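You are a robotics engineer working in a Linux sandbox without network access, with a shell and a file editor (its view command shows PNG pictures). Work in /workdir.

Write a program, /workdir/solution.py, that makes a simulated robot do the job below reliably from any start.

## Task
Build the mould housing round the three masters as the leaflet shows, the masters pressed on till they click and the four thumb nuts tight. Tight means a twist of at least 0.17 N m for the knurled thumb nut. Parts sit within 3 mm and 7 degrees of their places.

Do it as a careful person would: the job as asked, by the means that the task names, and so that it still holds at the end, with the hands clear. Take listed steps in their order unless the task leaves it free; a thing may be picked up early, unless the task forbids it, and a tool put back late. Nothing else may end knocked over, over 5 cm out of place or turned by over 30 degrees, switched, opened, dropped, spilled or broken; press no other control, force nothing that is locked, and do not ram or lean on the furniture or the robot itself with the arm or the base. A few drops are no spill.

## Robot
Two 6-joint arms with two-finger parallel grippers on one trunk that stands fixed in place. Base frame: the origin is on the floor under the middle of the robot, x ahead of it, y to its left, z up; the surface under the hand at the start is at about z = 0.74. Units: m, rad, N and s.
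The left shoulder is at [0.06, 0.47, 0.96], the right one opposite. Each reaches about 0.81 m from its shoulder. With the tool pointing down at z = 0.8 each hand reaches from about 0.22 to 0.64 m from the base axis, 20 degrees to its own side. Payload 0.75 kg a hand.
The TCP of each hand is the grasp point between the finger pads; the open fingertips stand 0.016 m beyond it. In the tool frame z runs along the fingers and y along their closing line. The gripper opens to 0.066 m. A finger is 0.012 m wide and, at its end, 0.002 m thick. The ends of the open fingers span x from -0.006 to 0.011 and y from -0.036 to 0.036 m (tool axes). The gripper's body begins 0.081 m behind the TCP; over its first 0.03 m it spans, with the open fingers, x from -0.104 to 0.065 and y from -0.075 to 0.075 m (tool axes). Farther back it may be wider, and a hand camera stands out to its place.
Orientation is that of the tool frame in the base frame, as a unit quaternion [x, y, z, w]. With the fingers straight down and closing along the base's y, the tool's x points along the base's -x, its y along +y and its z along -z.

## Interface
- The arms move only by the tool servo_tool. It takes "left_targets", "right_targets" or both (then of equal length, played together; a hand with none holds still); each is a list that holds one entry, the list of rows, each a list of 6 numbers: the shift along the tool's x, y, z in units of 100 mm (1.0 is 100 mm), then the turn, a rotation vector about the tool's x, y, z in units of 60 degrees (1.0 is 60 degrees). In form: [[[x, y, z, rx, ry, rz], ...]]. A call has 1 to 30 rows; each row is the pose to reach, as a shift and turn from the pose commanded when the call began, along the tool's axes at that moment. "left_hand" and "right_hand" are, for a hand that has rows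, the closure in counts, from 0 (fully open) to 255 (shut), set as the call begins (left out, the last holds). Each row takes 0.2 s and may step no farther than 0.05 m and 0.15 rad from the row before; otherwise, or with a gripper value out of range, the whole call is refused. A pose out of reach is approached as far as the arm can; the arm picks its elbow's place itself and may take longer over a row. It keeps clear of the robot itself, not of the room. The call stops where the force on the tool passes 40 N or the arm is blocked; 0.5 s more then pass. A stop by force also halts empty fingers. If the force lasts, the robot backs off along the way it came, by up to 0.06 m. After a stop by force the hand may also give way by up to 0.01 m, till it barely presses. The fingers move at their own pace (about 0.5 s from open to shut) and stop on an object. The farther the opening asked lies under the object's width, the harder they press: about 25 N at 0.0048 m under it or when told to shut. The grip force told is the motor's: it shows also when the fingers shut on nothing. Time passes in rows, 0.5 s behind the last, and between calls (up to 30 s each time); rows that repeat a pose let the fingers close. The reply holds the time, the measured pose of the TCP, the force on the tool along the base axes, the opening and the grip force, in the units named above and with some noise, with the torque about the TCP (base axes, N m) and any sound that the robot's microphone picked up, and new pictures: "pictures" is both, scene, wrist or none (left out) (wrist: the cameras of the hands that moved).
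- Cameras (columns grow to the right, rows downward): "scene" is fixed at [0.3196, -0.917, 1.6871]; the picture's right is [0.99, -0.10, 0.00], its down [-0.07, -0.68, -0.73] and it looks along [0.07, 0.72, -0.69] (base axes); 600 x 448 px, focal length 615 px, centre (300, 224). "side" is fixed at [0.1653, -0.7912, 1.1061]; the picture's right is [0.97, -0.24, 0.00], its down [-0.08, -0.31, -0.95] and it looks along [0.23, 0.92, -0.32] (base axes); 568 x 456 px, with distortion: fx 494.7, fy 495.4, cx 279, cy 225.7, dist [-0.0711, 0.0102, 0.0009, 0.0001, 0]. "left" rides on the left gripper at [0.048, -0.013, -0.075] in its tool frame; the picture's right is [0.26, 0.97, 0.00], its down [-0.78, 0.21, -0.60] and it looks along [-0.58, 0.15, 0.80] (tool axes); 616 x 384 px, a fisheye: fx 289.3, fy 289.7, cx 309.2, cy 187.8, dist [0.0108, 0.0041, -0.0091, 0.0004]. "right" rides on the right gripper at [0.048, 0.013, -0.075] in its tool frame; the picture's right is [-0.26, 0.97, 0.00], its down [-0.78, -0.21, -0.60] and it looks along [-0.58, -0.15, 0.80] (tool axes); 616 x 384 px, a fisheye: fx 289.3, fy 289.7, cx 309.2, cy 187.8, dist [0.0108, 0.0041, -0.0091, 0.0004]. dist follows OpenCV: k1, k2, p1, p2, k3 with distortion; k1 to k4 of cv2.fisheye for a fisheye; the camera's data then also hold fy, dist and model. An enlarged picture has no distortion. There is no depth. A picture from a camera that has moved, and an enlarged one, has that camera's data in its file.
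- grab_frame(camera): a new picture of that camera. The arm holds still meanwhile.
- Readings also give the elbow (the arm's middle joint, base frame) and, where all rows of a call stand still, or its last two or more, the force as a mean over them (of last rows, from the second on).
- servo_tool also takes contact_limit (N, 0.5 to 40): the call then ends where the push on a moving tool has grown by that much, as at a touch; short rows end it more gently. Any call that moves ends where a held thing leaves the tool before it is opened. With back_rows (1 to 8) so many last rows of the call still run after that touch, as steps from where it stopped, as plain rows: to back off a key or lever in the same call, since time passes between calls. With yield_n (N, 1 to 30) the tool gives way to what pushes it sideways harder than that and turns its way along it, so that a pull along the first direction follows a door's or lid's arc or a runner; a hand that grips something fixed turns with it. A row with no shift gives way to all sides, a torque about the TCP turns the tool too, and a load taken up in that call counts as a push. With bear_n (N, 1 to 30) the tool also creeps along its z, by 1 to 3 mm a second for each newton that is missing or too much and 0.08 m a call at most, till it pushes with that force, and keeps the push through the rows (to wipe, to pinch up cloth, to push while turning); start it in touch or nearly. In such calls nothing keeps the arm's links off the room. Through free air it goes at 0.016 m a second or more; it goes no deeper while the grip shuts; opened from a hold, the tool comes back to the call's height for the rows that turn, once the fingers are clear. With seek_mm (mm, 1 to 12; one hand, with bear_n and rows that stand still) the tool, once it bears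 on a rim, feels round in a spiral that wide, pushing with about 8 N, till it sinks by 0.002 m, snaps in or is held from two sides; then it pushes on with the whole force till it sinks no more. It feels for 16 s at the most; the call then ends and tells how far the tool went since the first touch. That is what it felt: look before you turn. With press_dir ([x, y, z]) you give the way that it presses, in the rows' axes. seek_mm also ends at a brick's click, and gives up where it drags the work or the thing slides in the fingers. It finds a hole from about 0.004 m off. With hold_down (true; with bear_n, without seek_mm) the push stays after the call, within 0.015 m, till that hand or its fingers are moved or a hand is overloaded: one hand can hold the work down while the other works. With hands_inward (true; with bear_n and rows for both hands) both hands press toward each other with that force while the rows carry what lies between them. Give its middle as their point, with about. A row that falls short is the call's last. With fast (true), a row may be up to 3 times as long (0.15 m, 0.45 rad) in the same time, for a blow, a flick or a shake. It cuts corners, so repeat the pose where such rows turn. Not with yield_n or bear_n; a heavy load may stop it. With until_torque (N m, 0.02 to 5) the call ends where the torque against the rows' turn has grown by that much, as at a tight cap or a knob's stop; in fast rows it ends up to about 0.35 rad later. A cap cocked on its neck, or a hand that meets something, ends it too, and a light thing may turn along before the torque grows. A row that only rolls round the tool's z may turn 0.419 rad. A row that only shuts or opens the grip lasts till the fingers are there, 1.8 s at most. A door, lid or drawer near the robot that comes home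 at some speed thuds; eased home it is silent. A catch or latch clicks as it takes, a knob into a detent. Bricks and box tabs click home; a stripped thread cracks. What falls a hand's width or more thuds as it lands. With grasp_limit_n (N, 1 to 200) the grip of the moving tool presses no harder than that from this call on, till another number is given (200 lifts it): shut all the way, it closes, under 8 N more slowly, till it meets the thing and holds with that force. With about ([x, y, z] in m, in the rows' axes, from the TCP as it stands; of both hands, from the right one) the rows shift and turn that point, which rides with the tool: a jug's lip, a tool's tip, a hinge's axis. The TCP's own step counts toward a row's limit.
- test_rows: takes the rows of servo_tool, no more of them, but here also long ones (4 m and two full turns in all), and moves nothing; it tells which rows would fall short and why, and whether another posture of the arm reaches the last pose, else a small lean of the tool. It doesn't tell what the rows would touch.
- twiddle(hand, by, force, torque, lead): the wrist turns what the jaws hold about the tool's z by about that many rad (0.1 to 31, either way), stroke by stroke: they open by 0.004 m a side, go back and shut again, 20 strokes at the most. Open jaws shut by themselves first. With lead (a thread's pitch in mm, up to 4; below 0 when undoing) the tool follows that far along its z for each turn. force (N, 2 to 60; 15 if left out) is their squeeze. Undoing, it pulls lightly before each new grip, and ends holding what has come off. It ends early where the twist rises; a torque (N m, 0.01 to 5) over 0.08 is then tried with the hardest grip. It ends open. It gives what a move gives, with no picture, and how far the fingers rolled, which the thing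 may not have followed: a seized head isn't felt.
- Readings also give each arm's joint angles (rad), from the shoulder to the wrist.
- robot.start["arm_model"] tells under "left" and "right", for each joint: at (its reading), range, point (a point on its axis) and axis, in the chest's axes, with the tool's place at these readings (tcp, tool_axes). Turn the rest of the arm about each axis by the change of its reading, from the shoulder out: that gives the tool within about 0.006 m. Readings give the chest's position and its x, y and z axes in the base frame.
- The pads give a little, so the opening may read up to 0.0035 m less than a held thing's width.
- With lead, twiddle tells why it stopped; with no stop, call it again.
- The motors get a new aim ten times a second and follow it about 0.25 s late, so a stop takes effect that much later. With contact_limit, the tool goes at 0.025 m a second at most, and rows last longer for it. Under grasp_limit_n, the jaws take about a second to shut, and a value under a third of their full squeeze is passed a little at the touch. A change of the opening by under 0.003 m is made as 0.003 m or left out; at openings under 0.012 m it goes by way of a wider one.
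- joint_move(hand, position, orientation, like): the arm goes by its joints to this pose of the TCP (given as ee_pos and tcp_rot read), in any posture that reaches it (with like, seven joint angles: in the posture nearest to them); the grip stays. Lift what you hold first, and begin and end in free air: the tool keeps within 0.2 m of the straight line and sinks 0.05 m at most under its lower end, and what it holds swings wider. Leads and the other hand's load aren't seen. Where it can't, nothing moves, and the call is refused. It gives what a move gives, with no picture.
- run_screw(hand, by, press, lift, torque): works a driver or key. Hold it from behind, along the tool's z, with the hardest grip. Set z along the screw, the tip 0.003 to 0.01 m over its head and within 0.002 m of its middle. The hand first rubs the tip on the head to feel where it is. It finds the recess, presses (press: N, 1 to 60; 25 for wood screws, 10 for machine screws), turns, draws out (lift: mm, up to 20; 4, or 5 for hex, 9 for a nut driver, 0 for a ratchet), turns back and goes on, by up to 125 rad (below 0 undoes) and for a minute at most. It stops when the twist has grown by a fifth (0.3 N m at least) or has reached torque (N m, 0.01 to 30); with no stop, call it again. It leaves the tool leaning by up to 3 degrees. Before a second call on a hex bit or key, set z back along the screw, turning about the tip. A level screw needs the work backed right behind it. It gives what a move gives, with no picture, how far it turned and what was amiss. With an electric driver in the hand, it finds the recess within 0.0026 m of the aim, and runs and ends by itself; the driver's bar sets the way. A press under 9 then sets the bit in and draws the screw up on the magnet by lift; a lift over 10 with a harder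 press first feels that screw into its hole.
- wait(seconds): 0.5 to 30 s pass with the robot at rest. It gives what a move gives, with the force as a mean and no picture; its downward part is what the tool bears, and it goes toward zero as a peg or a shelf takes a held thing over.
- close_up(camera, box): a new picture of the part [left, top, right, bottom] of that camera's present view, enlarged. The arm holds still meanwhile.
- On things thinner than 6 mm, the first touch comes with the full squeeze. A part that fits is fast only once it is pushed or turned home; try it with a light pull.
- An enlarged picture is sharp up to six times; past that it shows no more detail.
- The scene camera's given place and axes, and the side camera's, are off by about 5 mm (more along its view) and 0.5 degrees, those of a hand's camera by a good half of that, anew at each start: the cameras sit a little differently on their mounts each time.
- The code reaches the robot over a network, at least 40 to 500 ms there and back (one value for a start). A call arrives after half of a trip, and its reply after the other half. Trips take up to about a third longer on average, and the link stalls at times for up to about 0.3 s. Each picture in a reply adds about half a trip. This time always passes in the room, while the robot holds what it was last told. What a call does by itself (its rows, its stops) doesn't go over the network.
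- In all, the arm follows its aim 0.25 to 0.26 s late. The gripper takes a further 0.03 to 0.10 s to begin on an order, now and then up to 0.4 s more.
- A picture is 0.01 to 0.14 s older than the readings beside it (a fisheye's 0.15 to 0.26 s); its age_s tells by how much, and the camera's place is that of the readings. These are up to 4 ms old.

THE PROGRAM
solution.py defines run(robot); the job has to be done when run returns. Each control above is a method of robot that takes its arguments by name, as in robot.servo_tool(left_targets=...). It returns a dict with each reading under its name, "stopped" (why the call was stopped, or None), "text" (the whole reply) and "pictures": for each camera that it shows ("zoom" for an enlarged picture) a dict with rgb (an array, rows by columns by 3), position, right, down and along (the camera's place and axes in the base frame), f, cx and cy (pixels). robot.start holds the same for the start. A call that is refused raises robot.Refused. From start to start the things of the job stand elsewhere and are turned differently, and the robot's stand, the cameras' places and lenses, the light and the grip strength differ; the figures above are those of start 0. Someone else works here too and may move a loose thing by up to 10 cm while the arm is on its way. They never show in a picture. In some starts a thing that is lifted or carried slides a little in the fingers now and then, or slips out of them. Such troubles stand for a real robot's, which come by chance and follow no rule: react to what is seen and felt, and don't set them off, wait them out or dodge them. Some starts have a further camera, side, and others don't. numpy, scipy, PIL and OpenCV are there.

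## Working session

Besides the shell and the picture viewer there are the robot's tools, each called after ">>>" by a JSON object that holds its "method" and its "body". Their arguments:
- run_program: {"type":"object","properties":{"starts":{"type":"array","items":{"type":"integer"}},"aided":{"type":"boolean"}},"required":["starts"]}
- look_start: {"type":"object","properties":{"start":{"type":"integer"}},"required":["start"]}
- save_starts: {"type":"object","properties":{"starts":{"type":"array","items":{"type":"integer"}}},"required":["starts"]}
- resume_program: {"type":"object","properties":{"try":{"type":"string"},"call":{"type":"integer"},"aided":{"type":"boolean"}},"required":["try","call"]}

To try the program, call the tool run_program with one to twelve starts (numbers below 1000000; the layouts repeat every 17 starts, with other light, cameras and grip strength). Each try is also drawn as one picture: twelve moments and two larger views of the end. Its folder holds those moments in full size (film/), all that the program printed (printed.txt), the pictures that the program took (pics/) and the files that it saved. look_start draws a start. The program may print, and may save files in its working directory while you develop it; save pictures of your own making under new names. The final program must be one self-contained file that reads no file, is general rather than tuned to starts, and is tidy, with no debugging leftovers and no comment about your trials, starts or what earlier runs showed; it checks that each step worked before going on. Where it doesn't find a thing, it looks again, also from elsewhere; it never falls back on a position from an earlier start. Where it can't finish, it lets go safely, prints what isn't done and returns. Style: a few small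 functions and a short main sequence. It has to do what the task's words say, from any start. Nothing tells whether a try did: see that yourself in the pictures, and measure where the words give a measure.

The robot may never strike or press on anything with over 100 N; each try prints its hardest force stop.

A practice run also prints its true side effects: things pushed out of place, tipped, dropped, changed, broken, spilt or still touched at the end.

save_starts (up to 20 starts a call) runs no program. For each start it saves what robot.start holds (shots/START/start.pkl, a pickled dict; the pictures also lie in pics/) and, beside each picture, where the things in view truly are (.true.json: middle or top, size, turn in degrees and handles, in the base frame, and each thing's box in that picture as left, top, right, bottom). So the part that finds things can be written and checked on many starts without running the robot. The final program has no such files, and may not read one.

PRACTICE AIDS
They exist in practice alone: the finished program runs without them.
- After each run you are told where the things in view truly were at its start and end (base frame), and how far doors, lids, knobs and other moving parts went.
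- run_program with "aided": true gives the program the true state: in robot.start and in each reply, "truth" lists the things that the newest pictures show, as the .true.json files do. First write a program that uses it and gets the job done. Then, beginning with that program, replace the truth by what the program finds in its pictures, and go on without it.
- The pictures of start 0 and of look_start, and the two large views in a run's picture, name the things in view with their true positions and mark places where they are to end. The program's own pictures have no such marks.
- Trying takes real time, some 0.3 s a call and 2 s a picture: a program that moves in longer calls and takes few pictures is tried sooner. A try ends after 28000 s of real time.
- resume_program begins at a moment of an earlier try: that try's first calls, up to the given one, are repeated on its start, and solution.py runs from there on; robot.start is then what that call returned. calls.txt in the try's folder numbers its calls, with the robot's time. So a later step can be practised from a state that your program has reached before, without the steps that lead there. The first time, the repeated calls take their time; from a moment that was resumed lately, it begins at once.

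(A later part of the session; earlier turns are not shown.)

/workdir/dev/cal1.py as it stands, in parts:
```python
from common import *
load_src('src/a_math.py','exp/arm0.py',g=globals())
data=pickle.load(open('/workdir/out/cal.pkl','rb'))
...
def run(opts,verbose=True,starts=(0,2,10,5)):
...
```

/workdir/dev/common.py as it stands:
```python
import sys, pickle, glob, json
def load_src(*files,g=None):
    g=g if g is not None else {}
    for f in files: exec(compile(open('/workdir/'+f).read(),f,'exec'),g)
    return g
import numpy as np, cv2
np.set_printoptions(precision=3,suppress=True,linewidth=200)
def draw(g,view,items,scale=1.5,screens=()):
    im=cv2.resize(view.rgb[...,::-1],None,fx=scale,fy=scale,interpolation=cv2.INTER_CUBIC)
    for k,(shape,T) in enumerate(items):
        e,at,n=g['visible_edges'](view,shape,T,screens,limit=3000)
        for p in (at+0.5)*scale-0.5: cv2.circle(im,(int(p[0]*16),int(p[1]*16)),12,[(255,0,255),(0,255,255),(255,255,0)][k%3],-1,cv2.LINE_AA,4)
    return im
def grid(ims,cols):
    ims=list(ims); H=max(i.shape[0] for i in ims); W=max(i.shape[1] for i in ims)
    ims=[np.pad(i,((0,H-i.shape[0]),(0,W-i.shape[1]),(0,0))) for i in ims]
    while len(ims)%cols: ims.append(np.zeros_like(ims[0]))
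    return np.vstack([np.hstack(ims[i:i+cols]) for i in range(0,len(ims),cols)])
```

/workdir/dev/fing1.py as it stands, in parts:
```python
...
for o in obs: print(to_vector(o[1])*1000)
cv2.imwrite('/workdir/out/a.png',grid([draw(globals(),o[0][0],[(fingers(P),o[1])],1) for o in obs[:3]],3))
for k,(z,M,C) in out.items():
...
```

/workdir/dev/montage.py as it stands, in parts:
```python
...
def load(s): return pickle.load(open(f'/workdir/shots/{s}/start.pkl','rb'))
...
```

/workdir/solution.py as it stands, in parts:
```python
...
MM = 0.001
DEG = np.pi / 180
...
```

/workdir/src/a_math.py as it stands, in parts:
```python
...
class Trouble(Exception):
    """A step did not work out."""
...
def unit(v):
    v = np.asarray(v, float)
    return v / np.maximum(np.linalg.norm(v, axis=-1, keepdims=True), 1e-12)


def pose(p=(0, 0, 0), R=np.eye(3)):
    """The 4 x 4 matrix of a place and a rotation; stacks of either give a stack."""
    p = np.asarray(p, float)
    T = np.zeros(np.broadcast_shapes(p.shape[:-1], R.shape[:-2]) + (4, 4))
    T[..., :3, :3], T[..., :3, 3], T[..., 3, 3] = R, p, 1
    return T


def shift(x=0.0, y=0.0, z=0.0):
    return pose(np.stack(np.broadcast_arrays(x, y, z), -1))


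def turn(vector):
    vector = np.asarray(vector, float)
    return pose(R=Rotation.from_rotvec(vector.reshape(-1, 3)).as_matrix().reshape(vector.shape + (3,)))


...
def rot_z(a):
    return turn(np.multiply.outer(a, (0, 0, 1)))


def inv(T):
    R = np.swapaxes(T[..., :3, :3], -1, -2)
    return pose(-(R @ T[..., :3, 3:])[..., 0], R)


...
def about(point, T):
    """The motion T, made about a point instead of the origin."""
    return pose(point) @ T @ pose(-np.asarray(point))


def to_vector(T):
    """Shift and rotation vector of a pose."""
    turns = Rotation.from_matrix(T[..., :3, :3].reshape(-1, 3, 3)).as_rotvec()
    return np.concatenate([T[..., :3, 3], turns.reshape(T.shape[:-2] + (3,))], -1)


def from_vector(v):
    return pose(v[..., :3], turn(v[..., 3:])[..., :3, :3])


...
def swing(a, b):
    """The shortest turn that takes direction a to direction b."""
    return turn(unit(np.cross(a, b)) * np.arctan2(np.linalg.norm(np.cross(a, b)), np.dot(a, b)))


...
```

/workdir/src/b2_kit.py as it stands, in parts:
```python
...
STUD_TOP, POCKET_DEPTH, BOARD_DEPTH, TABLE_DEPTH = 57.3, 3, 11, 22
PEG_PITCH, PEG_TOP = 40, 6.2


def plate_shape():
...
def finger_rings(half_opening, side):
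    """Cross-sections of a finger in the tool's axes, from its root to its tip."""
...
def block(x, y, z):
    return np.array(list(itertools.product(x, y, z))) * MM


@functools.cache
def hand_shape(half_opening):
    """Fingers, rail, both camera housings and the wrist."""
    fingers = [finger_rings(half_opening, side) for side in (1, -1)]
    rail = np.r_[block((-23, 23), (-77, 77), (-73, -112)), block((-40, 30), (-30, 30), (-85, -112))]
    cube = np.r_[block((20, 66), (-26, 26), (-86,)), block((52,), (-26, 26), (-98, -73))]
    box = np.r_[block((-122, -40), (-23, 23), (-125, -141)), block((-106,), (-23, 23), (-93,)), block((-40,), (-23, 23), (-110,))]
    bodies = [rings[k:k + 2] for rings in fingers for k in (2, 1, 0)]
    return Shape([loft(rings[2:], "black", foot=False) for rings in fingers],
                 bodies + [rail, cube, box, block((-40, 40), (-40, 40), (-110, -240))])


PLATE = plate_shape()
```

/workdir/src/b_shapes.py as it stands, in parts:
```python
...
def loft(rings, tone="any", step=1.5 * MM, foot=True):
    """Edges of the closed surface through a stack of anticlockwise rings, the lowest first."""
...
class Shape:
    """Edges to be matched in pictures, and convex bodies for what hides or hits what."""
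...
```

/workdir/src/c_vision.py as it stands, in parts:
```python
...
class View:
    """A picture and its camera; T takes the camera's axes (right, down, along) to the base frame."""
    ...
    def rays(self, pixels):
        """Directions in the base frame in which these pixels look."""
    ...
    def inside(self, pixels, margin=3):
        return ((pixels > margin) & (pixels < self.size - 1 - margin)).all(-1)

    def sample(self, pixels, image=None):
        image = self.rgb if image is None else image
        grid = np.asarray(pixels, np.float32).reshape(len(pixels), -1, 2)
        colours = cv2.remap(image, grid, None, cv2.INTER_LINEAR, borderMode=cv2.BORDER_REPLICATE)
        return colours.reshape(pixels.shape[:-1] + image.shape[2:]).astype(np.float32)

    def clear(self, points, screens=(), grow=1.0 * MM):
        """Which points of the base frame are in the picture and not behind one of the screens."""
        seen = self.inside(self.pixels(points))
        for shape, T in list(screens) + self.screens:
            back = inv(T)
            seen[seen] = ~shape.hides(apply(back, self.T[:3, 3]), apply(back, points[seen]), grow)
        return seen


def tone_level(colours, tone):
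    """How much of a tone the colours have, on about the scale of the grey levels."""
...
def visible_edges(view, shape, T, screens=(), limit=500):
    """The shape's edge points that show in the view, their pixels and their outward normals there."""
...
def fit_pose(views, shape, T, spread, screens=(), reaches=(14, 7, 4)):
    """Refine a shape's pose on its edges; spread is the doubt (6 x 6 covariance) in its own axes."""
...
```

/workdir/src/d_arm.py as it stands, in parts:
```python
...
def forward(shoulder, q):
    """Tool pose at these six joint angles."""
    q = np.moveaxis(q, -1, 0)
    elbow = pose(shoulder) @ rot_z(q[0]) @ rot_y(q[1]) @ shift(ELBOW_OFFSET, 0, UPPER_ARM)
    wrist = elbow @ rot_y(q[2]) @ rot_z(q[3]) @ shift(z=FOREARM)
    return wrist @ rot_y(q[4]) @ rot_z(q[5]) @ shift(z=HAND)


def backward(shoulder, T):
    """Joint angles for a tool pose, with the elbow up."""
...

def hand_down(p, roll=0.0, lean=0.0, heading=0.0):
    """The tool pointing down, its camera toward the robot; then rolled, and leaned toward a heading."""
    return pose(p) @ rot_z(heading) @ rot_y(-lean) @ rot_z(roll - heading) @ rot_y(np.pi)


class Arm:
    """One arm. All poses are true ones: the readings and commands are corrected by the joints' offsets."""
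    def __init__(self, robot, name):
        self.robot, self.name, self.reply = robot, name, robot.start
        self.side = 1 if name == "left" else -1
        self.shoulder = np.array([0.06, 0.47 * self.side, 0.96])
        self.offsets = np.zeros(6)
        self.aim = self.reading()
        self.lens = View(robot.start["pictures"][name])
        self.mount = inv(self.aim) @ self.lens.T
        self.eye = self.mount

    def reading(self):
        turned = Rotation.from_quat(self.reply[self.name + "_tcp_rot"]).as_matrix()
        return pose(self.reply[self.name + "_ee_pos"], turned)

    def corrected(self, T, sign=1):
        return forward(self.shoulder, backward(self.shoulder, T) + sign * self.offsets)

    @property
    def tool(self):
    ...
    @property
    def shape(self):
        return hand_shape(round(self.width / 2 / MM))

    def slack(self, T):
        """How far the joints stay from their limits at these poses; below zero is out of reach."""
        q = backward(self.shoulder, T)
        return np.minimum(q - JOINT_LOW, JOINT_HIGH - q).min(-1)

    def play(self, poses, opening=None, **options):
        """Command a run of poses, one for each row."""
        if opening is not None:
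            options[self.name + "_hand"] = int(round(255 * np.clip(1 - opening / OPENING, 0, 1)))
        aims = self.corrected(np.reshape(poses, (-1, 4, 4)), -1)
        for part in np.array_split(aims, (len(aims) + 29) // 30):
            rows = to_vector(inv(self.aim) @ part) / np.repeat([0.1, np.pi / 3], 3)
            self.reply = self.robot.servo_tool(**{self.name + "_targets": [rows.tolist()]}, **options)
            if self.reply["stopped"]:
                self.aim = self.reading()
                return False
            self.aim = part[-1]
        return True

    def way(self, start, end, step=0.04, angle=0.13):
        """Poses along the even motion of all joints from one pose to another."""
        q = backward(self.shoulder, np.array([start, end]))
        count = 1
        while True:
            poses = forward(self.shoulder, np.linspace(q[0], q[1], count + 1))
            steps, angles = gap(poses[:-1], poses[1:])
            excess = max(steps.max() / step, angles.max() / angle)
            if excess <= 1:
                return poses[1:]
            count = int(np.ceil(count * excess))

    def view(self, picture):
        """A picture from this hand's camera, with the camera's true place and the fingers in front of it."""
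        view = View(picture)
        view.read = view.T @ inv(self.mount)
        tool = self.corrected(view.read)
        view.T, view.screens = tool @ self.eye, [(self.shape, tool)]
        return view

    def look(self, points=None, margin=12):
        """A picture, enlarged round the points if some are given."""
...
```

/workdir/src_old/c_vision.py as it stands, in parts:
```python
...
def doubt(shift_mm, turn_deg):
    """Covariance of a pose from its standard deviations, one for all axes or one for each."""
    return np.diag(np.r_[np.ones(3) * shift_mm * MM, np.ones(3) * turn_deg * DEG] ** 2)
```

```bash
cd /workdir/dev; sed -i "s#'src/a_math.py'#'src_old/a_math.py'#" cal1.py; python3 - <<'E'
from cal1 import *
run('',False); run('c',False)
E
python3 - <<'E'
from common import *
load_src('src/a_math.py','src/b_shapes.py','src/b2_kit.py','src/c_vision.py','src/d_arm.py',g=globals())
for s in (2,10):
    st,log=pickle.load(open(f'/workdir/runs/005_start{s}/log.pkl','rb'))
    class R: start=st
    for n in ('right',):
        a=Arm(R,n)
        for l in log:
            if l['arm']!=n: continue
            a.reply=l['r']; c=View(l['r']['pictures'][n]).T; T=a.reading()
            print(to_vector(inv(T)@c)*1000-[48.2,12.7,-74.2,-448.2,-582.5,1759],'g',-T[2,:3].round(2),'q',backward(a.shoulder,T).round(2),'lag',(to_vector(inv(l['cmd'])@T)*1000).round(0))
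        break
    break
E
```

```text
 0 plate [468.567  40.907 762.773] 0.14 rms mm [0.208 0.255 0.244] deg [0.061 0.065 0.048]
 2 plate [520.552 138.597 762.894] -0.29 rms mm [0.159 0.143 0.164] deg [0.048 0.046 0.05 ]
 10 plate [572.74   82.748 762.744] -0.61 rms mm [0.253 0.383 0.279] deg [0.061 0.069 0.059]
 5 plate [472.231  37.066 761.203] -0.52 rms mm [0.42  0.503 0.423] deg [0.078 0.095 0.067]
c 0 plate [468.842  41.493 762.835] 0.13 rms mm [0.217 0.299 0.204] deg [0.053 0.049 0.028]
c 2 plate [520.589 138.639 762.508] -0.27 rms mm [0.158 0.177 0.174] deg [0.026 0.03  0.031]
c 10 plate [572.6    81.64  763.099] -0.7 rms mm [0.308 0.356 0.27 ] deg [0.056 0.062 0.045]
c 5 plate [472.143  36.476 760.607] -0.53 rms mm [0.417 0.495 0.454] deg [0.068 0.073 0.043]
[ 0.402  1.027 -0.027 -0.638  0.187  1.18 ] g [-0.49  0.48  0.73] q [ 0.74  0.85  0.89  0.31  0.69 -2.83] lag [ 1.  0. -2.  0.  0. 10.]
[0.057 0.389 0.17  0.021 2.502 0.875] g [-0.53  0.41  0.75] q [ 0.85  0.86  0.89 -0.04  0.67 -2.43] lag [ 1. -2. -3.  4. -3. -0.]
[-0.063  0.71  -0.031 -1.013 -0.385 -0.81 ] g [-0.55  0.33  0.76] q [ 0.88  0.86  0.84 -0.13  0.75 -2.39] lag [-2.  2.  1. -7. -8. -0.]
[0.263 0.667 0.023 0.706 1.484 0.361] g [-0.56  0.41  0.72] q [ 1.01  0.75  1.11 -0.63  0.71 -1.56] lag [ -6.   5.   9. -14. -10. -11.]
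[ 0.916 -0.067  0.107 -0.602  0.084  0.662] g [0.26 0.34 0.9 ] q [ 0.74  0.97  0.6   0.21  1.18 -1.44] lag [-1.  1. -1. -2. -7. -7.]
[ 0.811 -0.01  -0.25  -0.111  1.594  0.662] g [0.11 0.45 0.89] q [ 0.85  0.82  0.95 -0.03  0.89 -1.27] lag [ -0.   6.  11. -18.   2.  -4.]
[ 0.446  0.221  0.464 -1.846  0.558  1.158] g [-0.2   0.56  0.81] q [ 0.99  0.82  0.98 -0.45  0.85 -1.12] lag [-2.  0.  3. -3. -1. -3.]
[ 0.747 -0.281  0.236 -0.095  0.203 -0.148] g [0.15 0.35 0.92] q [ 0.88  1.08  0.41 -0.04  1.26 -1.05] lag [-0.  0. -2.  0.  1. -5.]
[ 0.807 -0.675  0.162 -1.76  -0.058 -0.708] g [ 0.47 -0.14  0.87] q [ 0.68  1.11  0.43  0.45  1.35 -0.81] lag [  5.  -1.   7. -12.  14.   6.]
[ 0.099 -0.879 -0.086 -0.122  0.993 -0.217] g [ 0.46 -0.2   0.87] q [ 0.77  0.79  1.04  0.41  0.94 -0.46] lag [ 6. -3.  9. -6. 12. -0.]
[ 0.549 -0.602  0.312 -0.075 -0.82   1.258] g [0.39 0.01 0.92] q [ 0.91  0.89  0.77  0.06  1.09 -0.2 ] lag [ 0.  1. -1. -6.  3. -9.]
[-0.559 -0.757 -0.251  0.007  1.922 -1.995] g [ 0.19 -0.72  0.67] q [ 0.79  0.67  1.41  0.99  0.56 -0.05] lag [ 3. -6.  8.  5. 11.  7.]
[-0.484 -0.158  0.112  0.609 -0.467  0.053] g [-0.12 -0.61  0.78] q [0.82 0.96 0.61 0.45 1.06 0.98] lag [-3. -1. -1. -2.  0. -1.]
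[-0.386 -0.216  0.196  0.523 -0.783  0.529] g [ 0.23 -0.49  0.84] q [0.99 0.99 0.61 0.04 0.97 1.06] lag [ -2.   5.  -6. -11.  -0.  -8.]
[-0.839 -0.288  0.248  1.617 -1.354  0.789] g [-0.09 -0.65  0.75] q [0.94 0.96 0.83 0.19 0.64 1.44] lag [  1. -11.  10.  25.  -0. -12.]
[-0.925  0.535 -0.233  0.648  0.47   0.196] g [-0.57 -0.49  0.66] q [0.83 0.82 1.01 0.56 0.58 1.66] lag [-6. -8.  8. 18. -9. -2.]
[-0.421 -0.139  0.186 -1.086  0.065 -0.579] g [-0.   -0.65  0.76] q [ 1.07  0.87  0.83 -0.2   0.74  1.87] lag [ 1. -1. -0.  2.  3. -4.]
[-0.826  0.395 -0.218  1.229 -1.173 -0.232] g [-0.67 -0.34  0.66] q [0.83 0.79 1.01 0.45 0.57 2.06] lag [ -8.  -7.   8.  12. -16.  -3.]
[-0.706  0.293 -0.18   0.542  0.471 -0.347] g [-0.51 -0.47  0.72] q [0.91 0.85 0.77 0.18 0.77 2.13] lag [ 1. -0. -1.  2. -1. -1.]
[-0.365 -0.098  0.305 -0.6    0.819  0.117] g [ 0.3  -0.67  0.68] q [ 1.24  0.93  0.84 -0.69  0.79  2.16] lag [-2.  6. -4. -9.  1.  4.]
[-0.72   0.061  0.299 -1.048 -0.847 -0.587] g [-0.15 -0.69  0.71] q [ 1.1   1.07  0.55 -0.42  0.84  2.41] lag [ 1. -1. -0. -0. -0. -4.]
[-0.443  0.163  0.044  0.475 -0.613 -0.042] g [-0.01 -0.76  0.65] q [ 1.22  1.01  0.74 -0.73  0.8   2.63] lag [  2. -13.   7.  11.  -8. -14.]
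```

```bash
cd /workdir/dev; time python3 - <<'E'
from cal1 import *
for o in ('cs','cg','cb','cgbs'): run(o,o=='cgbs',starts=(10,5))
E
```

```text
cs 10 plate [572.483  81.776 760.91 ] -0.67 rms mm [0.247 0.24  0.251] deg [0.036 0.045 0.041]
cs 5 plate [472.503  37.842 762.881] -0.49 rms mm [0.338 0.369 0.297] deg [0.033 0.044 0.034]
cg 10 plate [572.491  81.77  763.034] -0.7 rms mm [0.298 0.351 0.271] deg [0.056 0.056 0.042]
cg 5 plate [472.736  36.419 760.284] -0.53 rms mm [0.398 0.469 0.407] deg [0.054 0.074 0.035]
cb 10 plate [572.621  81.698 763.01 ] -0.71 rms mm [0.296 0.348 0.272] deg [0.054 0.059 0.042]
cb 5 plate [472.224  36.546 760.584] -0.53 rms mm [0.422 0.468 0.448] deg [0.065 0.07  0.042]
cgbs 10 plate [572.681  81.683 760.382] -0.69 rms mm [0.202 0.202 0.229] deg [0.038 0.043 0.035]
   off [ 0.04  0.31  0.43  2.53 -1.77  0.97] he [ 1.2  2.5 -0.9] [ 0.13  0.01 -0.03] g [ 0.  -0.1 -3.5  1.5 -1.9 -1.3] b [ 0.  -0.1 -0.4  0.2 -0.6  0.7]
   off [-0.42  0.37 -1.14 -1.04  1.41 -0.07] he [ 0.8 -2.5 -2.1] [-0.06  0.23  0.15] g [ 0.  -0.   4.3  2.3 -3.1 -7.2] b [ 0.1 -0.1  0.4  0.1  0.1 -0.1]
cgbs 5 plate [472.403  37.936 762.915] -0.48 rms mm [0.321 0.362 0.277] deg [0.034 0.037 0.03 ]
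   off [ 0.8   0.3  -0.81 -1.94 -0.66 -2.08] he [-3.1  2.4  0.2] [ 0.21 -0.01  0.07] g [ 0.  -0.2  2.3  1.7  0.2 -1.2] b [ 0.2  0.3 -0.1  0.  -0.4  0.1]
   off [-0.65  0.37 -0.11 -0.26  1.11 -1.54] he [3.  3.2 1.3] [-0.05 -0.13 -0.16] g [ 0.  -0.   0.7 -3.5 -0.7  0.3] b [ 0.2  0.1  0.3 -0.3  0.1 -0.3]
real	0m11.567s
user	0m14.964s
sys	0m0.024s
```

```bash
cd /workdir; python3 - <<'E'
s=open('src/d_arm.py').read()
s=s.replace('''        self.offsets = np.zeros(6)
        self.aim = self.reading()
        self.lens = View(robot.start["pictures"][name])
        self.mount = inv(self.aim) @ self.lens.T
        self.eye = self.mount
''','''        self.errors = np.zeros(9)
        self.aim = self.reading()
        self.lens = View(robot.start["pictures"][name])
        self.eye = inv(self.aim) @ self.lens.T
''')
s=s.replace('''    def corrected(self, T, sign=1):
        return forward(self.shoulder, backward(self.shoulder, T) + sign * self.offsets)

''','''    def corrected(self, T):
        return corrected(self.shoulder, T, self.errors)

''')
s=s.replace('''def hand_down(''','''def corrected(shoulder, T, errors):
    """Where the tool truly is at a reading, given the errors of the joints' zeros and of the shoulder's place."""
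    return forward(shoulder + errors[6:], backward(shoulder, T) + errors[:6])


def hand_down(''')
s=s.replace('''        aims = self.corrected(np.reshape(poses, (-1, 4, 4)), -1)
''','''        aims = forward(self.shoulder, self.joints(np.reshape(poses, (-1, 4, 4))))
''')
s=s.replace('''    def slack(self, T):
        """How far the joints stay from their limits at these poses; below zero is out of reach."""
        q = backward(self.shoulder, T)
''','''    def joints(self, T):
        return backward(self.shoulder + self.errors[6:], T) - self.errors[:6]

    def slack(self, T):
        """How far the joints stay from their limits at these poses; below zero is out of reach."""
        q = self.joints(T)
''')
s=s.replace('''        q = backward(self.shoulder, np.array([start, end]))
''','''        shoulder = self.shoulder + self.errors[6:]
        q = backward(shoulder, np.array([start, end]))
''').replace("poses = forward(self.shoulder, np.linspace","poses = forward(shoulder, np.linspace")
s=s.replace('''        view.read = view.T @ inv(self.mount)
        tool = self.corrected(view.read)
        view.T, view.screens = tool @ self.eye, [(self.shape, tool)]
''','''        view.read, view.T, view.screens = self.reading(), self.tool @ self.eye, [(self.shape, self.tool)]
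''')
open('src/d_arm.py','w').write(s)
s=open('src/c_vision.py').read()
s=s.replace('''    def clear(self, points''','''    def flatten(self, low, high, height, grain):
        """The picture as a map of a level plane (rows along x), and where that map is not hidden."""
        x, y = (np.arange(a, b, grain) for a, b in zip(low, high))
        points = np.stack(np.broadcast_arrays(x[:, None], y, height), -1)
        coarse = points[2::4, 2::4]
        seen = self.clear(coarse.reshape(-1, 3), grow=2 * MM).reshape(coarse.shape[:2]).astype(np.uint8)
        seen = cv2.resize(cv2.erode(seen, None), points.shape[1::-1], interpolation=cv2.INTER_NEAREST)
        return self.sample(self.pixels(points)), seen > 0

    def clear(self, points''')
s+='''

def nudged(view, shape, guesses, reach, screens=()):
    """The guess whose edges match best when it is slid across the picture by up to reach pixels."""
    stride = max(reach // 18, 2)
    blurred = cv2.GaussianBlur(view.rgb.astype(np.float32), (0, 0), 0.7 * stride)
    slides = np.mgrid[-reach:reach + 1:stride, -reach:reach + 1:stride].reshape(2, -1).T
    slopes, best = {}, (-1, guesses[0], slides[0] * 0)
    for T in guesses:
        edges, at, normal = visible_edges(view, shape, T, screens, 150)
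        score = np.zeros(len(slides))
        for tone in set(edges["tone"]):
            if tone not in slopes:
                level = tone_level(blurred, TONES[tone]) if tone else blurred.mean(2)
                slopes[tone] = np.dstack(np.gradient(level)[::-1]) * stride
            mine = edges["tone"] == tone
            pixels = at[mine] + slides[:, None]
            fall = -(view.sample(pixels, slopes[tone]) * normal[mine]).sum(2)
            score += (np.clip(fall if tone else 0.6 * abs(fall), 0, 20 if tone else 10) * view.inside(pixels)).sum(1)
        score /= len(edges) + 20
        if score.max() > best[0]:
            best = score.max(), T, slides[score.argmax()]
    _, T, slide = best
    middle = view.pixels(T[:3, 3])
    return about(view.T[:3, 3], swing(*view.rays(np.array([middle, middle + slide])))) @ T
'''
open('src/c_vision.py','w').write(s)
E
cat > src/e_calib.py <<'E'


# ---------------------------------------------------------------- calibration on the base plate

PLATE_HEIGHT = 0.762
BENCH_LOW, BENCH_HIGH = np.array([0.2, -0.45]), np.array([0.8, 0.6])


def spot_plate(view, grain=3 * MM):
    """A first guess at the plate: a white oblong with a red stripe, on green."""
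    colours, seen = view.flatten(BENCH_LOW, BENCH_HIGH, PLATE_HEIGHT, grain)
    r, g, b = np.moveaxis(colours, -1, 0)
    green = g - (r + b) / 2 > 0.08 * (g + 40)
    red = tone_level(colours, "red") > 40
    white = (colours.min(2) > 0.6 * np.percentile(g[seen], 90)) & ~green
    maps = [np.float32(seen * (mask - 0.4)) for mask in (white, green, red)]
    offsets = np.mgrid[-45:46, -45:46].transpose(1, 2, 0) * grain / MM
    best = (-np.inf, None)
    for yaw in np.arange(0, 360, 6) * DEG:
        x, y = np.moveaxis(offsets @ rot_z(yaw)[:2, :2], -1, 0)
        outside = np.maximum(abs(x) - 67.5, abs(y) - 97.5)
        patches = [(outside < -3) & (outside > -22), (outside > 3) & (outside < 22), (abs(x + 62) < 5) & (abs(y) < 55)]
        score = sum(weight * cv2.filter2D(image, -1, np.float32(patch / patch.sum()))
                    for weight, image, patch in zip((1, 1, 0.7), maps, patches))
        if score.max() > best[0]:
            at = BENCH_LOW + np.array(np.unravel_index(score.argmax(), score.shape)) * grain
            best = score.max(), shift(*at, PLATE_HEIGHT) @ rot_z(yaw)
    return best[1]


def sight_plate(view, guess):
    """Fit the plate in a picture from a camera whose place is still some degrees off."""
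    sight = guess[:3, 3] - view.T[:3, 3]
    guesses = [pose(sight * farther) @ about(guess[:3, 3], turn(unit(sight) * roll * DEG)) @ guess
               for farther in (0, -0.05, 0.05) for roll in range(-8, 9, 2)]
    start = nudged(view, PLATE, guesses, int(0.14 * view.focal[0]))
    return fit_pose([view], PLATE, start, doubt(20, 8), reaches=(24, 14, 7, 4))


def fit_fingers(arm, views):
    """Find the camera's true place on the hand from how the fingers look."""
    for view in views:
        view.T, view.screens = arm.eye, []
    starts = [shift(z=z * MM) for z in (0, -4, 4, -8, 8)]
    fits = [fit_pose(views, arm.shape, nudged(views[0], arm.shape, [T], 40), doubt(4, 0.15), reaches=(14, 7, 4, 4))
            for T in starts]
    best = max(fits, key=lambda fit: fit.support)
    if best.support < 0.4:
        raise Trouble("the fingers are not seen")
    arm.eye = inv(best.T) @ arm.eye


class Calibration:
    """The errors of both arms and the plate's pose, from sightings of the plate."""

    SPREAD = np.r_[np.full(6, 0.03), np.full(3, 1.5 * MM), 0.15 * MM, 0.15 * MM, 0.3 * MM, np.full(3, 0.003)]

    def __init__(self, arms, plate):
        self.arms, self.eyes = arms, [arm.eye for arm in arms]
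        self.sightings = [[] for _ in arms]
        self.x = np.r_[plate[:3, 3], np.arctan2(plate[1, 0], plate[0, 0]), np.zeros(15 * len(arms))]

    @property
    def plate(self):
        return pose(self.x[:3]) @ rot_z(self.x[3])

    def add(self, arm, view, fit):
        seen = inv(view.T) @ fit.T
        spread = np.linalg.inv(fit.information + np.linalg.inv(doubt(20, 8))) + doubt(0.25, 0.07)
        self.sightings[self.arms.index(arm)].append((view.read, seen, np.linalg.cholesky(np.linalg.inv(spread)).T))

    def misses(self, x):
        plate, own = pose(x[:3]) @ rot_z(x[3]), x[4:].reshape(-1, 15)
        parts = [(own / self.SPREAD).ravel(), [(x[2] - PLATE_HEIGHT) / 0.005]]
        for arm, eye, errors, sightings in zip(self.arms, self.eyes, own, self.sightings):
            if sightings:
                read, seen, weight = map(np.array, zip(*sightings))
                camera = corrected(arm.shoulder, read, errors[:9]) @ eye @ from_vector(errors[9:])
                parts.append((weight @ to_vector(inv(plate) @ camera @ seen)[..., None]).ravel())
        return np.concatenate(parts)

    def solve(self, rounds=4):
        for softness in np.geomspace(30, 2.5, rounds):
            miss = self.misses(self.x)
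            rates = np.array([self.misses(self.x + 1e-6 * step) - miss for step in np.eye(len(self.x))]).T / 1e-6
            weight = 1 / np.hypot(1, miss / softness)
            self.x = self.x - np.linalg.solve(rates.T @ (rates * weight[:, None]), rates.T @ (miss * weight))
        for arm, eye, errors in zip(self.arms, self.eyes, self.x[4:].reshape(-1, 15)):
            arm.errors, arm.eye = errors[:9], eye @ from_vector(errors[9:])
E
cat > dev/t_cal.py <<'E'
from common import *
import time
load_src(*[f'src/{n}.py' for n in 'a_math b_shapes b2_kit c_vision d_arm e_calib'.split()],g=globals())
if sys.argv[1]=='spot':
  for s in range(17):
    class R: start=pickle.load(open(f'/workdir/shots/{s}/start.pkl','rb'))
    for n in ('left','right'):
        a=Arm(R,n); v=a.view(R.start['pictures'][n]); t=time.time(); T=spot_plate(v); t1=time.time(); f=sight_plate(v,T)
        print(s,n,to_vector(T)[[0,1,5]],to_vector(f.T),round(f.support,2),f.count,round(t1-t,2),round(time.time()-t1,2))
else:
  for s in (0,2,5,10):
    st,log=pickle.load(open(f'/workdir/runs/005_start{s}/log.pkl','rb'))
    class R: start=st
    arms=[Arm(R,n) for n in ('left','right')]; V={}
    for a in arms:
        vs=[]
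        for l in [l for l in log if l['arm']==a.name][::8]: a.reply=l['r']; vs.append(a.view(l['zoom']))
        t=time.time(); fit_fingers(a,vs); print(a.name,to_vector(a.eye)*1000,time.time()-t)
    fr=[t for t in st['truth'] if 'frame' in t['name']][0]['centre']; P=shift(fr[0]-.04,fr[1]-.23,.762); obs=[]
    for l in log:
        a=arms[l['arm']=='right']; a.reply=l['r']; v=a.view(l['zoom']); obs.append((a,v,sight_plate(v,P),l))
    print(np.round([o[2].support for o in obs],2))
    eyes=[a.eye for a in arms]
    for step in (1,3,4):
        for a,e in zip(arms,eyes): a.eye=e
        C=Calibration(arms,P)
        for a,v,f,l in obs[::step]:
            if f.support>.5: C.add(a,v,f)
        t=time.time(); C.solve(); t=time.time()-t
        E=[]
        for a,v,f,l in obs:
            if f.support>.5: E.append(to_vector(inv(C.plate)@a.corrected(v.read)@a.eye@inv(v.T)@f.T)*1000)
        print(s,step,C.x[:4],'rms',np.sqrt(np.mean(np.square(E),0)),round(t,2))
        if step==1:
            print(C.x[4:].reshape(2,-1)*1000); views=[]
            for a,v,f,l in obs: a.reply=l['r']; w=a.view(l['r']['pictures'][a.name]); w.T=inv(C.plate)@w.T; views.append((w.rgb,w.T,a.name,inv(C.plate)@a.tool))
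            pickle.dump((st,views),open(f'/workdir/out/views{s}.pkl','wb'))
E
cd dev; python3 t_cal.py spot; python3 t_cal.py cal
```

```text
left [  47.106  -13.478  -68.997 -573.114 -429.991 1253.801] 0.09822225570678711Traceback (most recent call last):
  File "/workdir/dev/t_cal.py", line 8, in <module>
    a=Arm(R,n); v=a.view(R.start['pictures'][n]); t=time.time(); T=spot_plate(v); t1=time.time(); f=sight_plate(v,T)
                                                                   ~~~~~~~~~~^^^
  File "src/e_calib.py", line 15, in spot_plate
    for a in arms:
    
    return _quantile_unchecked(
        a, q, axis, out, overwrite_input, method, keepdims, weights)
    return _ureduce(a,
                    func=_quantile_ureduce_func,
    ...<5 lines>...
                    overwrite_input=overwrite_input,
                    method=method)
    r = func(a, **kwargs)
    result = _quantile(arr,
                       quantiles=q,
    ...<2 lines>...
                       out=out,
                       weights=wgt)
    slices_having_nans = np.isnan(arr[-1, ...])
                                  ~~~^^^^^^^^^
IndexError: index -1 is out of bounds for axis 0 with size 0
Traceback (most recent call last):
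  File "/workdir/dev/t_cal.py", line 18, in <module>
    t=time.time(); fit_fingers(a,vs); print(a.name,to_vector(a.eye)*1000,time.time()-t)
                   ~~~~~~~~~~~^^^^^^
  File "src/e_calib.py", line 49, in fit_fingers
Trouble: the fingers are not seen
```

```bash
cd /workdir; python3 - <<'E'
s=open('src/b2_kit.py').read()
a=s.index('@functools.cache'); b=s.index('PLATE = plate_shape()')
s=s[:a]+'''@functools.cache
def finger_shape(half_opening):
    fingers = [finger_rings(half_opening, side) for side in (1, -1)]
    return Shape([loft(rings[2:], "black", foot=False) for rings in fingers],
                 [rings[k:k + 2] for rings in fingers for k in (2, 1, 0)])


def palm_shape():
    """The fingers' rail, both camera housings and the wrist."""
    rail = np.r_[block((-23, 23), (-77, 77), (-73, -112)), block((-40, 30), (-30, 30), (-85, -112))]
    cube = np.r_[block((20, 66), (-26, 26), (-86,)), block((52,), (-26, 26), (-98, -73))]
    box = np.r_[block((-122, -40), (-23, 23), (-110, -141)), block((-106,), (-23, 23), (-93,))]
    return Shape([], [rail, cube, box, block((-40, 40), (-40, 40), (-110, -240))])


PLATE, PALM = plate_shape(), palm_shape()
'''
open('src/b2_kit.py','w').write(s)
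s=open('src/d_arm.py').read()
s=s.replace("def shape(self):\n        return hand_shape(","def fingers(self):\n        return finger_shape(").replace("(self.shape, self.tool)","(self.fingers, self.tool)")
open('src/d_arm.py','w').write(s)
s=open('src/e_calib.py').read().replace("arm.shape","arm.fingers"); open('src/e_calib.py','w').write(s)
E
cd dev; python3 t_cal.py spot; python3 t_cal.py cal
```

```text
0 left [0.47  0.036 0.   ] [ 0.466  0.033  0.767 -0.021 -0.018  0.012] 0.75 366 0.45 0.23
0 right [0.2   0.252 1.571] [0.21  0.283 0.755 0.18  0.121 1.534] 0.22 382 0.47 0.22
1 left [0.47  0.045 0.   ] [ 0.468  0.046  0.765 -0.013 -0.02   0.019] 0.61 281 0.46 0.22
1 right [0.476 0.042 0.   ] [ 0.477  0.044  0.757 -0.002 -0.03  -0.003] 0.66 315 0.45 0.2
2 left [0.515 0.141 0.   ] [ 0.514  0.142  0.762 -0.022 -0.004  0.02 ] 0.72 315 0.45 0.2
2 right [ 0.377 -0.285 -2.932] [ 0.379 -0.29   0.824 -0.068 -0.27  -2.923] 0.09 309 0.45 0.21
3 left [0.512 0.057 0.   ] [0.514 0.056 0.759 0.017 0.01  0.031] 0.77 305 0.45 0.2
3 right [ 0.353 -0.357 -2.932] [ 0.377 -0.359  0.772  0.016 -0.053 -3.129] 0.12 325 0.45 0.24
4 left [0.467 0.084 0.   ] [ 0.467  0.081  0.762 -0.03  -0.016  0.009] 0.75 440 0.45 0.22
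4 right [0.47  0.129 0.   ] [ 0.463  0.106  0.778  0.061  0.029 -0.014] 0.78 326 0.44 0.21
5 left [0.464 0.048 0.   ] [ 0.465  0.05   0.758 -0.024  0.01   0.042] 0.73 308 0.45 0.21
5 right [0.476 0.051 0.   ] [ 0.474  0.046  0.765  0.051 -0.018 -0.022] 0.7 278 0.45 0.22
6 left [ 0.485 -0.003  3.037] [ 0.465  0.021  0.779 -0.034  0.09   3.1  ] 0.66 381 0.46 0.23
6 right [0.473 0.045 0.   ] [ 0.473  0.048  0.764  0.05  -0.011 -0.032] 0.69 251 0.45 0.2
7 left [0.473 0.033 0.105] [ 0.473  0.033  0.765 -0.059 -0.019  0.052] 0.74 319 0.45 0.21
7 right [0.473 0.036 0.105] [ 0.474  0.038  0.759 -0.023 -0.047  0.054] 0.75 416 0.46 0.21
8 left [0.455 0.039 0.   ] [ 0.456  0.034  0.755 -0.031  0.007 -0.041] 0.72 352 0.46 0.21
8 right [ 0.464 -0.015 -1.676] [ 0.456 -0.012  0.768 -0.099 -0.034 -1.647] 0.36 464 0.45 0.2
9 left [0.452 0.018 0.   ] [ 0.451  0.021  0.762 -0.093  0.035 -0.01 ] 0.7 327 0.46 0.22
9 right [0.47  0.033 0.105] [ 0.473  0.036  0.756 -0.029 -0.021  0.036] 0.71 450 0.45 0.21
10 left [0.572 0.099 0.   ] [ 0.572  0.098  0.753  0.047 -0.021 -0.033] 0.72 398 0.45 0.21
10 right [ 0.608 -0.294  1.571] [ 0.562 -0.324  0.708  0.016  0.059  1.548] 0.2 291 0.45 0.19
11 left [0.464 0.075 0.   ] [ 0.468  0.073  0.748  0.063 -0.004  0.004] 0.7 333 0.45 0.21
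11 right [ 0.473  0.024 -0.105] [ 0.475  0.028  0.761  0.016  0.008 -0.058] 0.69 464 0.45 0.21
12 left [0.482 0.117 0.   ] [ 0.485  0.116  0.753  0.04  -0.053  0.038] 0.74 318 0.45 0.2
12 right [0.461 0.102 0.   ] [ 0.459  0.097  0.764  0.051  0.057 -0.012] 0.73 433 0.46 0.2
13 left [0.467 0.06  0.   ] [0.469 0.056 0.755 0.004 0.013 0.023] 0.68 350 0.46 0.22
13 right [0.473 0.033 0.   ] [ 0.473  0.036  0.76  -0.003 -0.003 -0.009] 0.8 327 0.44 0.18
14 left [0.485 0.096 0.   ] [ 0.483  0.092  0.764  0.019 -0.045 -0.002] 0.76 279 0.45 0.21
14 right [0.497 0.066 0.   ] [ 0.5    0.07   0.761 -0.043 -0.068 -0.041] 0.71 432 0.45 0.22
15 left [0.464 0.033 0.   ] [ 0.462  0.031  0.763 -0.016  0.01  -0.019] 0.76 267 0.44 0.23
15 right [ 0.2   -0.207 -1.571] [ 0.213 -0.229  0.707 -0.187  0.204 -1.572] 0.25 381 0.44 0.18
16 left [0.419 0.51  3.037] [ 0.42   0.479  0.822 -0.208  0.008  2.883] 0.16 329 0.44 0.22
16 right [ 0.545  0.033 -1.571] [ 0.588  0.04   0.727 -0.047  0.105 -1.558] 0.36 456 0.44 0.21
left [  46.202  -13.138  -69.609 -561.493 -421.255 1256.167] 0.1679065227508545
right [  49.391   13.099  -78.083 -451.662 -567.682 1759.73 ] 0.15973377227783203
[0.77 0.8  0.78 0.81 0.8  0.81 0.77 0.78 0.8  0.76 0.8  0.85 0.78 0.81 0.83 0.8  0.77 0.83 0.81 0.79 0.78 0.79 0.79 0.72 0.76 0.77 0.75 0.75 0.76 0.76 0.78 0.78 0.78 0.73 0.79 0.77 0.72 0.77 0.79
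 0.78 0.77 0.8  0.78 0.77]
0 1 [0.469 0.041 0.764 0.002] rms [0.161 0.193 0.164 1.341 1.208 0.86 ] 0.08
[[  4.19    0.528   0.806   6.429  15.961  31.459   0.035  -1.752   0.9     0.304   0.669   0.22   13.592  -0.57   -7.934]
 [  9.145   3.201  -7.253 -27.521  11.382 -34.701  -0.035   1.752  -1.049   0.196  -0.38   -0.603  -8.132  -0.485  -6.824]]
0 3 [0.469 0.041 0.763 0.003] rms [0.204 0.218 0.183 2.151 1.836 1.126] 0.07
0 4 [0.469 0.041 0.763 0.   ] rms [0.199 0.256 0.211 2.477 1.937 1.314] 0.07
left [  45.757  -14.149  -73.663 -541.541 -437.266 1262.957] 0.17945122718811035
right [  48.024   13.162  -76.393 -451.234 -588.606 1760.264] 0.17421698570251465
[0.77 0.8  0.8  0.78 0.76 0.78 0.82 0.78 0.79 0.79 0.72 0.83 0.75 0.77 0.78 0.75 0.81 0.78 0.8  0.79 0.77 0.76 0.79 0.76 0.79 0.8  0.76 0.78 0.8  0.78 0.79 0.8  0.81 0.8  0.79 0.8  0.78 0.76 0.81
 0.79 0.77 0.79 0.78 0.79]
2 1 [ 0.521  0.139  0.763 -0.005] rms [0.17  0.139 0.137 0.896 1.176 0.794] 0.08
[[-10.997   2.065  -2.363  23.315  -5.711  -4.49   -0.074  -0.459   0.103  -0.37    0.462   0.289  10.399   2.32   17.287]
 [-17.207   3.95   -7.326  28.655  26.771 -31.783   0.074   0.459  -0.161  -0.015   0.074   0.117   3.077  -0.349  -0.261]]
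2 3 [ 0.521  0.139  0.763 -0.005] rms [0.207 0.179 0.142 1.587 2.046 0.884] 0.07
2 4 [ 0.521  0.139  0.762 -0.005] rms [0.25  0.194 0.182 1.576 1.866 1.106] 0.07
left [  45.599  -14.553  -75.963 -535.791 -424.183 1264.86 ] 0.1865098476409912
right [  45.069   14.199  -74.977 -461.058 -586.133 1759.463] 0.17906975746154785
[0.82 0.85 0.82 0.83 0.87 0.83 0.81 0.86 0.83 0.79 0.79 0.88 0.81 0.79 0.83 0.86 0.78 0.84 0.84 0.81 0.83 0.81 0.8  0.73 0.82 0.8  0.8  0.79 0.8  0.8  0.82 0.82 0.82 0.77 0.82 0.8  0.78 0.81 0.83
 0.8  0.81 0.78 0.83 0.82]
5 1 [ 0.473  0.038  0.763 -0.008] rms [0.202 0.214 0.207 1.666 2.208 0.899] 0.08
[[-10.55    5.139  -7.157  31.893 -12.266  34.203  -0.069  -3.305  -0.903  -0.148  -0.072  -0.001   0.953   4.008   9.11 ]
 [-15.765   1.619   4.48   -1.85   18.899 -26.323   0.069   3.305   0.812   0.183   0.343   0.557   8.4    -4.406 -12.504]]
5 3 [ 0.472  0.037  0.763 -0.01 ] rms [0.325 0.248 0.273 1.849 2.267 1.059] 0.07
5 4 [ 0.473  0.038  0.763 -0.009] rms [0.245 0.344 0.245 2.355 2.389 1.23 ] 0.07
left [  47.204  -12.615  -77.04  -554.178 -406.819 1259.025] 0.16420745849609375
right [  50.446   14.38   -76.05  -444.279 -572.408 1763.666] 0.16543292999267578
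[0.78 0.77 0.76 0.75 0.77 0.77 0.75 0.78 0.77 0.69 0.79 0.8  0.82 0.79 0.78 0.81 0.75 0.73 0.76 0.72 0.73 0.73 0.83 0.84 0.85 0.86 0.84 0.82 0.82 0.84 0.82 0.82 0.85 0.86 0.84 0.84 0.85 0.83 0.85
 0.82 0.86 0.86 0.83 0.87]
10 1 [ 0.573  0.082  0.761 -0.011] rms [0.376 0.277 0.348 1.154 1.361 1.053] 0.08
[[  0.269   3.311  -5.017 -43.235 -31.324  -0.948  -0.02    1.567   0.433   0.255   0.106   0.081   2.988  -4.265 -15.053]
 [ -7.642   6.753  -4.458 -16.847  25.3    -6.085   0.02   -1.567  -0.384  -0.004  -0.506  -0.367  -9.124   0.525   0.516]]
10 3 [ 0.574  0.081  0.761 -0.01 ] rms [0.431 0.317 0.393 1.643 1.738 1.295] 0.07
10 4 [ 0.573  0.083  0.762 -0.01 ] rms [0.438 0.295 0.328 1.974 2.026 1.477] 0.07
```

```bash
cd /workdir; python3 - <<'E'
s=open('src/c_vision.py').read()
s=s.replace('''    return about(view.T[:3, 3], swing(*view.rays(np.array([middle, middle + slide])))) @ T
''','''    rays = view.rays(np.array([middle, middle + slide]))
    return pose((rays[1] - rays[0]) * np.linalg.norm(T[:3, 3] - view.T[:3, 3])) @ T
''')
open('src/c_vision.py','w').write(s)
s=open('src/e_calib.py').read()
s=s.replace("doubt(4, 0.15)","doubt(4, 0.002)").replace("eye @ from_vector(errors[9:])","self.eye(eye, errors)")
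s=s.replace('''    def add(self''','''    @staticmethod
    def eye(first, errors):
        return about(FINGERTIP, from_vector(errors[9:])) @ first

    def add(self''').replace("0.15 * MM, 0.15 * MM, 0.3 * MM, np.full(3, 0.003)","0.15 * MM, 0.15 * MM, 0.4 * MM, np.full(3, 0.004)")
open('src/e_calib.py','w').write(s)
s=open('src/b2_kit.py').read()
s=s.replace("PEG_PITCH, PEG_TOP = 40, 6.2\n","PEG_PITCH, PEG_TOP = 40, 6.2\nFINGERTIP = np.array([3.75, 0, 15.5]) * MM\n")
open('src/b2_kit.py','w').write(s)
E
cd dev; python3 t_cal.py cal | grep -v '^\[0\.\|^ 0\.'; cat > mosaic.py <<'E'
from common import *
load_src(*[f'src/{n}.py' for n in 'a_math b_shapes b2_kit c_vision d_arm e_calib'.split()],g=globals())
ims=[]
for s in (0,10):
    st,views=pickle.load(open(f'/workdir/out/views{s}.pkl','rb')); S=[]
    for rgb,T,n,tool in views:
        v=View(st['pictures'][n]); v.rgb=rgb; v.T=T; v.screens=[(finger_shape(33),tool)]
        c,seen=v.flatten((-.3,-.45),(.35,.45),-.011,.001); c[~seen]=np.nan; c[np.linalg.norm(v.pixels(np.stack(np.broadcast_arrays(np.arange(-.3,.35,.001)[:,None],np.arange(-.45,.45,.001),-.011),-1))-v.centre,axis=-1)>300]=np.nan; S.append(c[::1])
    im=np.nan_to_num(np.nanmedian(S,0)).astype(np.uint8)[...,::-1].copy()
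    for a in range(0,650,50): cv2.line(im,(0,a),(900,a),(0,0,255) if a==300 else (255,200,0),1); cv2.putText(im,str(a-300),(2,a+12),0,.4,(0,0,255))
    for a in range(0,900,50): cv2.line(im,(a,0),(a,650),(0,0,255) if a==450 else (255,200,0),1); cv2.putText(im,str(a-450),(a+2,24),0,.4,(0,0,255))
    ims.append(im)
cv2.imwrite('/workdir/out/a.png',grid(ims,2))
E
python3 mosaic.py 2>/dev/null
```

```text
left [  45.362  -11.793  -70.724 -540.961 -418.218 1263.946] 0.1801450252532959
right [  49.588   14.449  -77.473 -446.72  -583.242 1760.663] 0.17038846015930176
0 1 [0.469 0.041 0.764 0.002] rms [0.16  0.179 0.165 0.985 1.055 0.837] 0.08
[[  4.051   1.054  -0.477   6.547  16.94   17.402   0.036  -1.616   0.273   0.054   0.085  -0.109  -2.152  -2.348   0.08 ]
 [  9.59    3.08   -6.8   -27.538  10.891 -44.66   -0.036   1.616  -0.424   0.104   0.11   -0.357  -4.927  -2.25   -0.97 ]]
0 3 [0.469 0.041 0.764 0.002] rms [0.186 0.196 0.179 1.122 1.036 0.866] 0.07
0 4 [0.469 0.041 0.763 0.002] rms [0.196 0.256 0.241 1.057 1.065 0.932] 0.07
left [  44.674  -15.355  -73.755 -544.113 -418.594 1264.245] 0.191910982131958
right [  47.716   12.849  -76.754 -449.186 -582.241 1760.515] 0.18898630142211914
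2 1 [ 0.521  0.139  0.763 -0.005] rms [0.164 0.126 0.137 0.714 0.998 0.791] 0.08
[[-11.687   2.31   -3.158  23.46   -5.056  11.418  -0.075  -0.334  -0.108   0.106  -0.103  -0.419   1.965   1.881   0.465]
 [-16.96    3.948  -7.373  28.673  26.972 -29.688   0.075   0.334   0.021   0.024  -0.032   0.089   2.355  -1.598  -0.406]]
2 3 [ 0.521  0.138  0.763 -0.005] rms [0.209 0.174 0.142 0.89  1.246 0.825] 0.07
2 4 [ 0.521  0.139  0.763 -0.005] rms [0.247 0.188 0.175 1.024 1.169 1.036] 0.06
left [  45.65   -15.353  -75.543 -545.215 -420.068 1264.791] 0.15475130081176758
right [  44.35    14.662  -75.22  -449.29  -584.4   1759.612] 0.15624499320983887
5 1 [ 0.473  0.037  0.763 -0.008] rms [0.2   0.213 0.219 1.495 2.324 0.852] 0.08
[[-11.403   5.039  -7.018  31.907 -12.318  39.782  -0.07   -3.055  -0.586   0.276   0.097   0.01    0.296   5.642   0.373]
 [-15.317   1.557   4.08   -1.806  19.346 -33.903   0.07    3.055   0.48    0.024  -0.205   0.055   3.93    2.732  -0.072]]
5 3 [ 0.472  0.037  0.763 -0.009] rms [0.303 0.25  0.281 1.384 2.093 0.97 ] 0.07
5 4 [ 0.473  0.037  0.763 -0.009] rms [0.291 0.309 0.251 1.744 2.098 1.011] 0.06
left [  47.569  -11.017  -77.257 -543.525 -419.331 1263.226] 0.15421819686889648
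right [  51.034   14.713  -75.402 -448.064 -583.188 1759.379] 0.15553760528564453
10 1 [ 0.573  0.082  0.761 -0.01 ] rms [0.376 0.267 0.347 1.11  1.269 1.012] 0.08
[[  1.115   3.386  -5.29  -43.317 -31.118 -18.382  -0.017   1.48   -0.067  -0.017  -0.239   0.03    0.55    1.968   0.219]
 [ -7.622   6.965  -4.029 -16.844  24.469  -4.652   0.017  -1.48    0.137   0.061   0.101   0.105  -4.218  -1.202  -0.342]]
10 3 [ 0.574  0.082  0.761 -0.011] rms [0.423 0.3   0.384 1.496 1.6   1.189] 0.07
10 4 [ 0.573  0.083  0.762 -0.01 ] rms [0.467 0.284 0.334 1.255 1.639 1.214] 0.07
```

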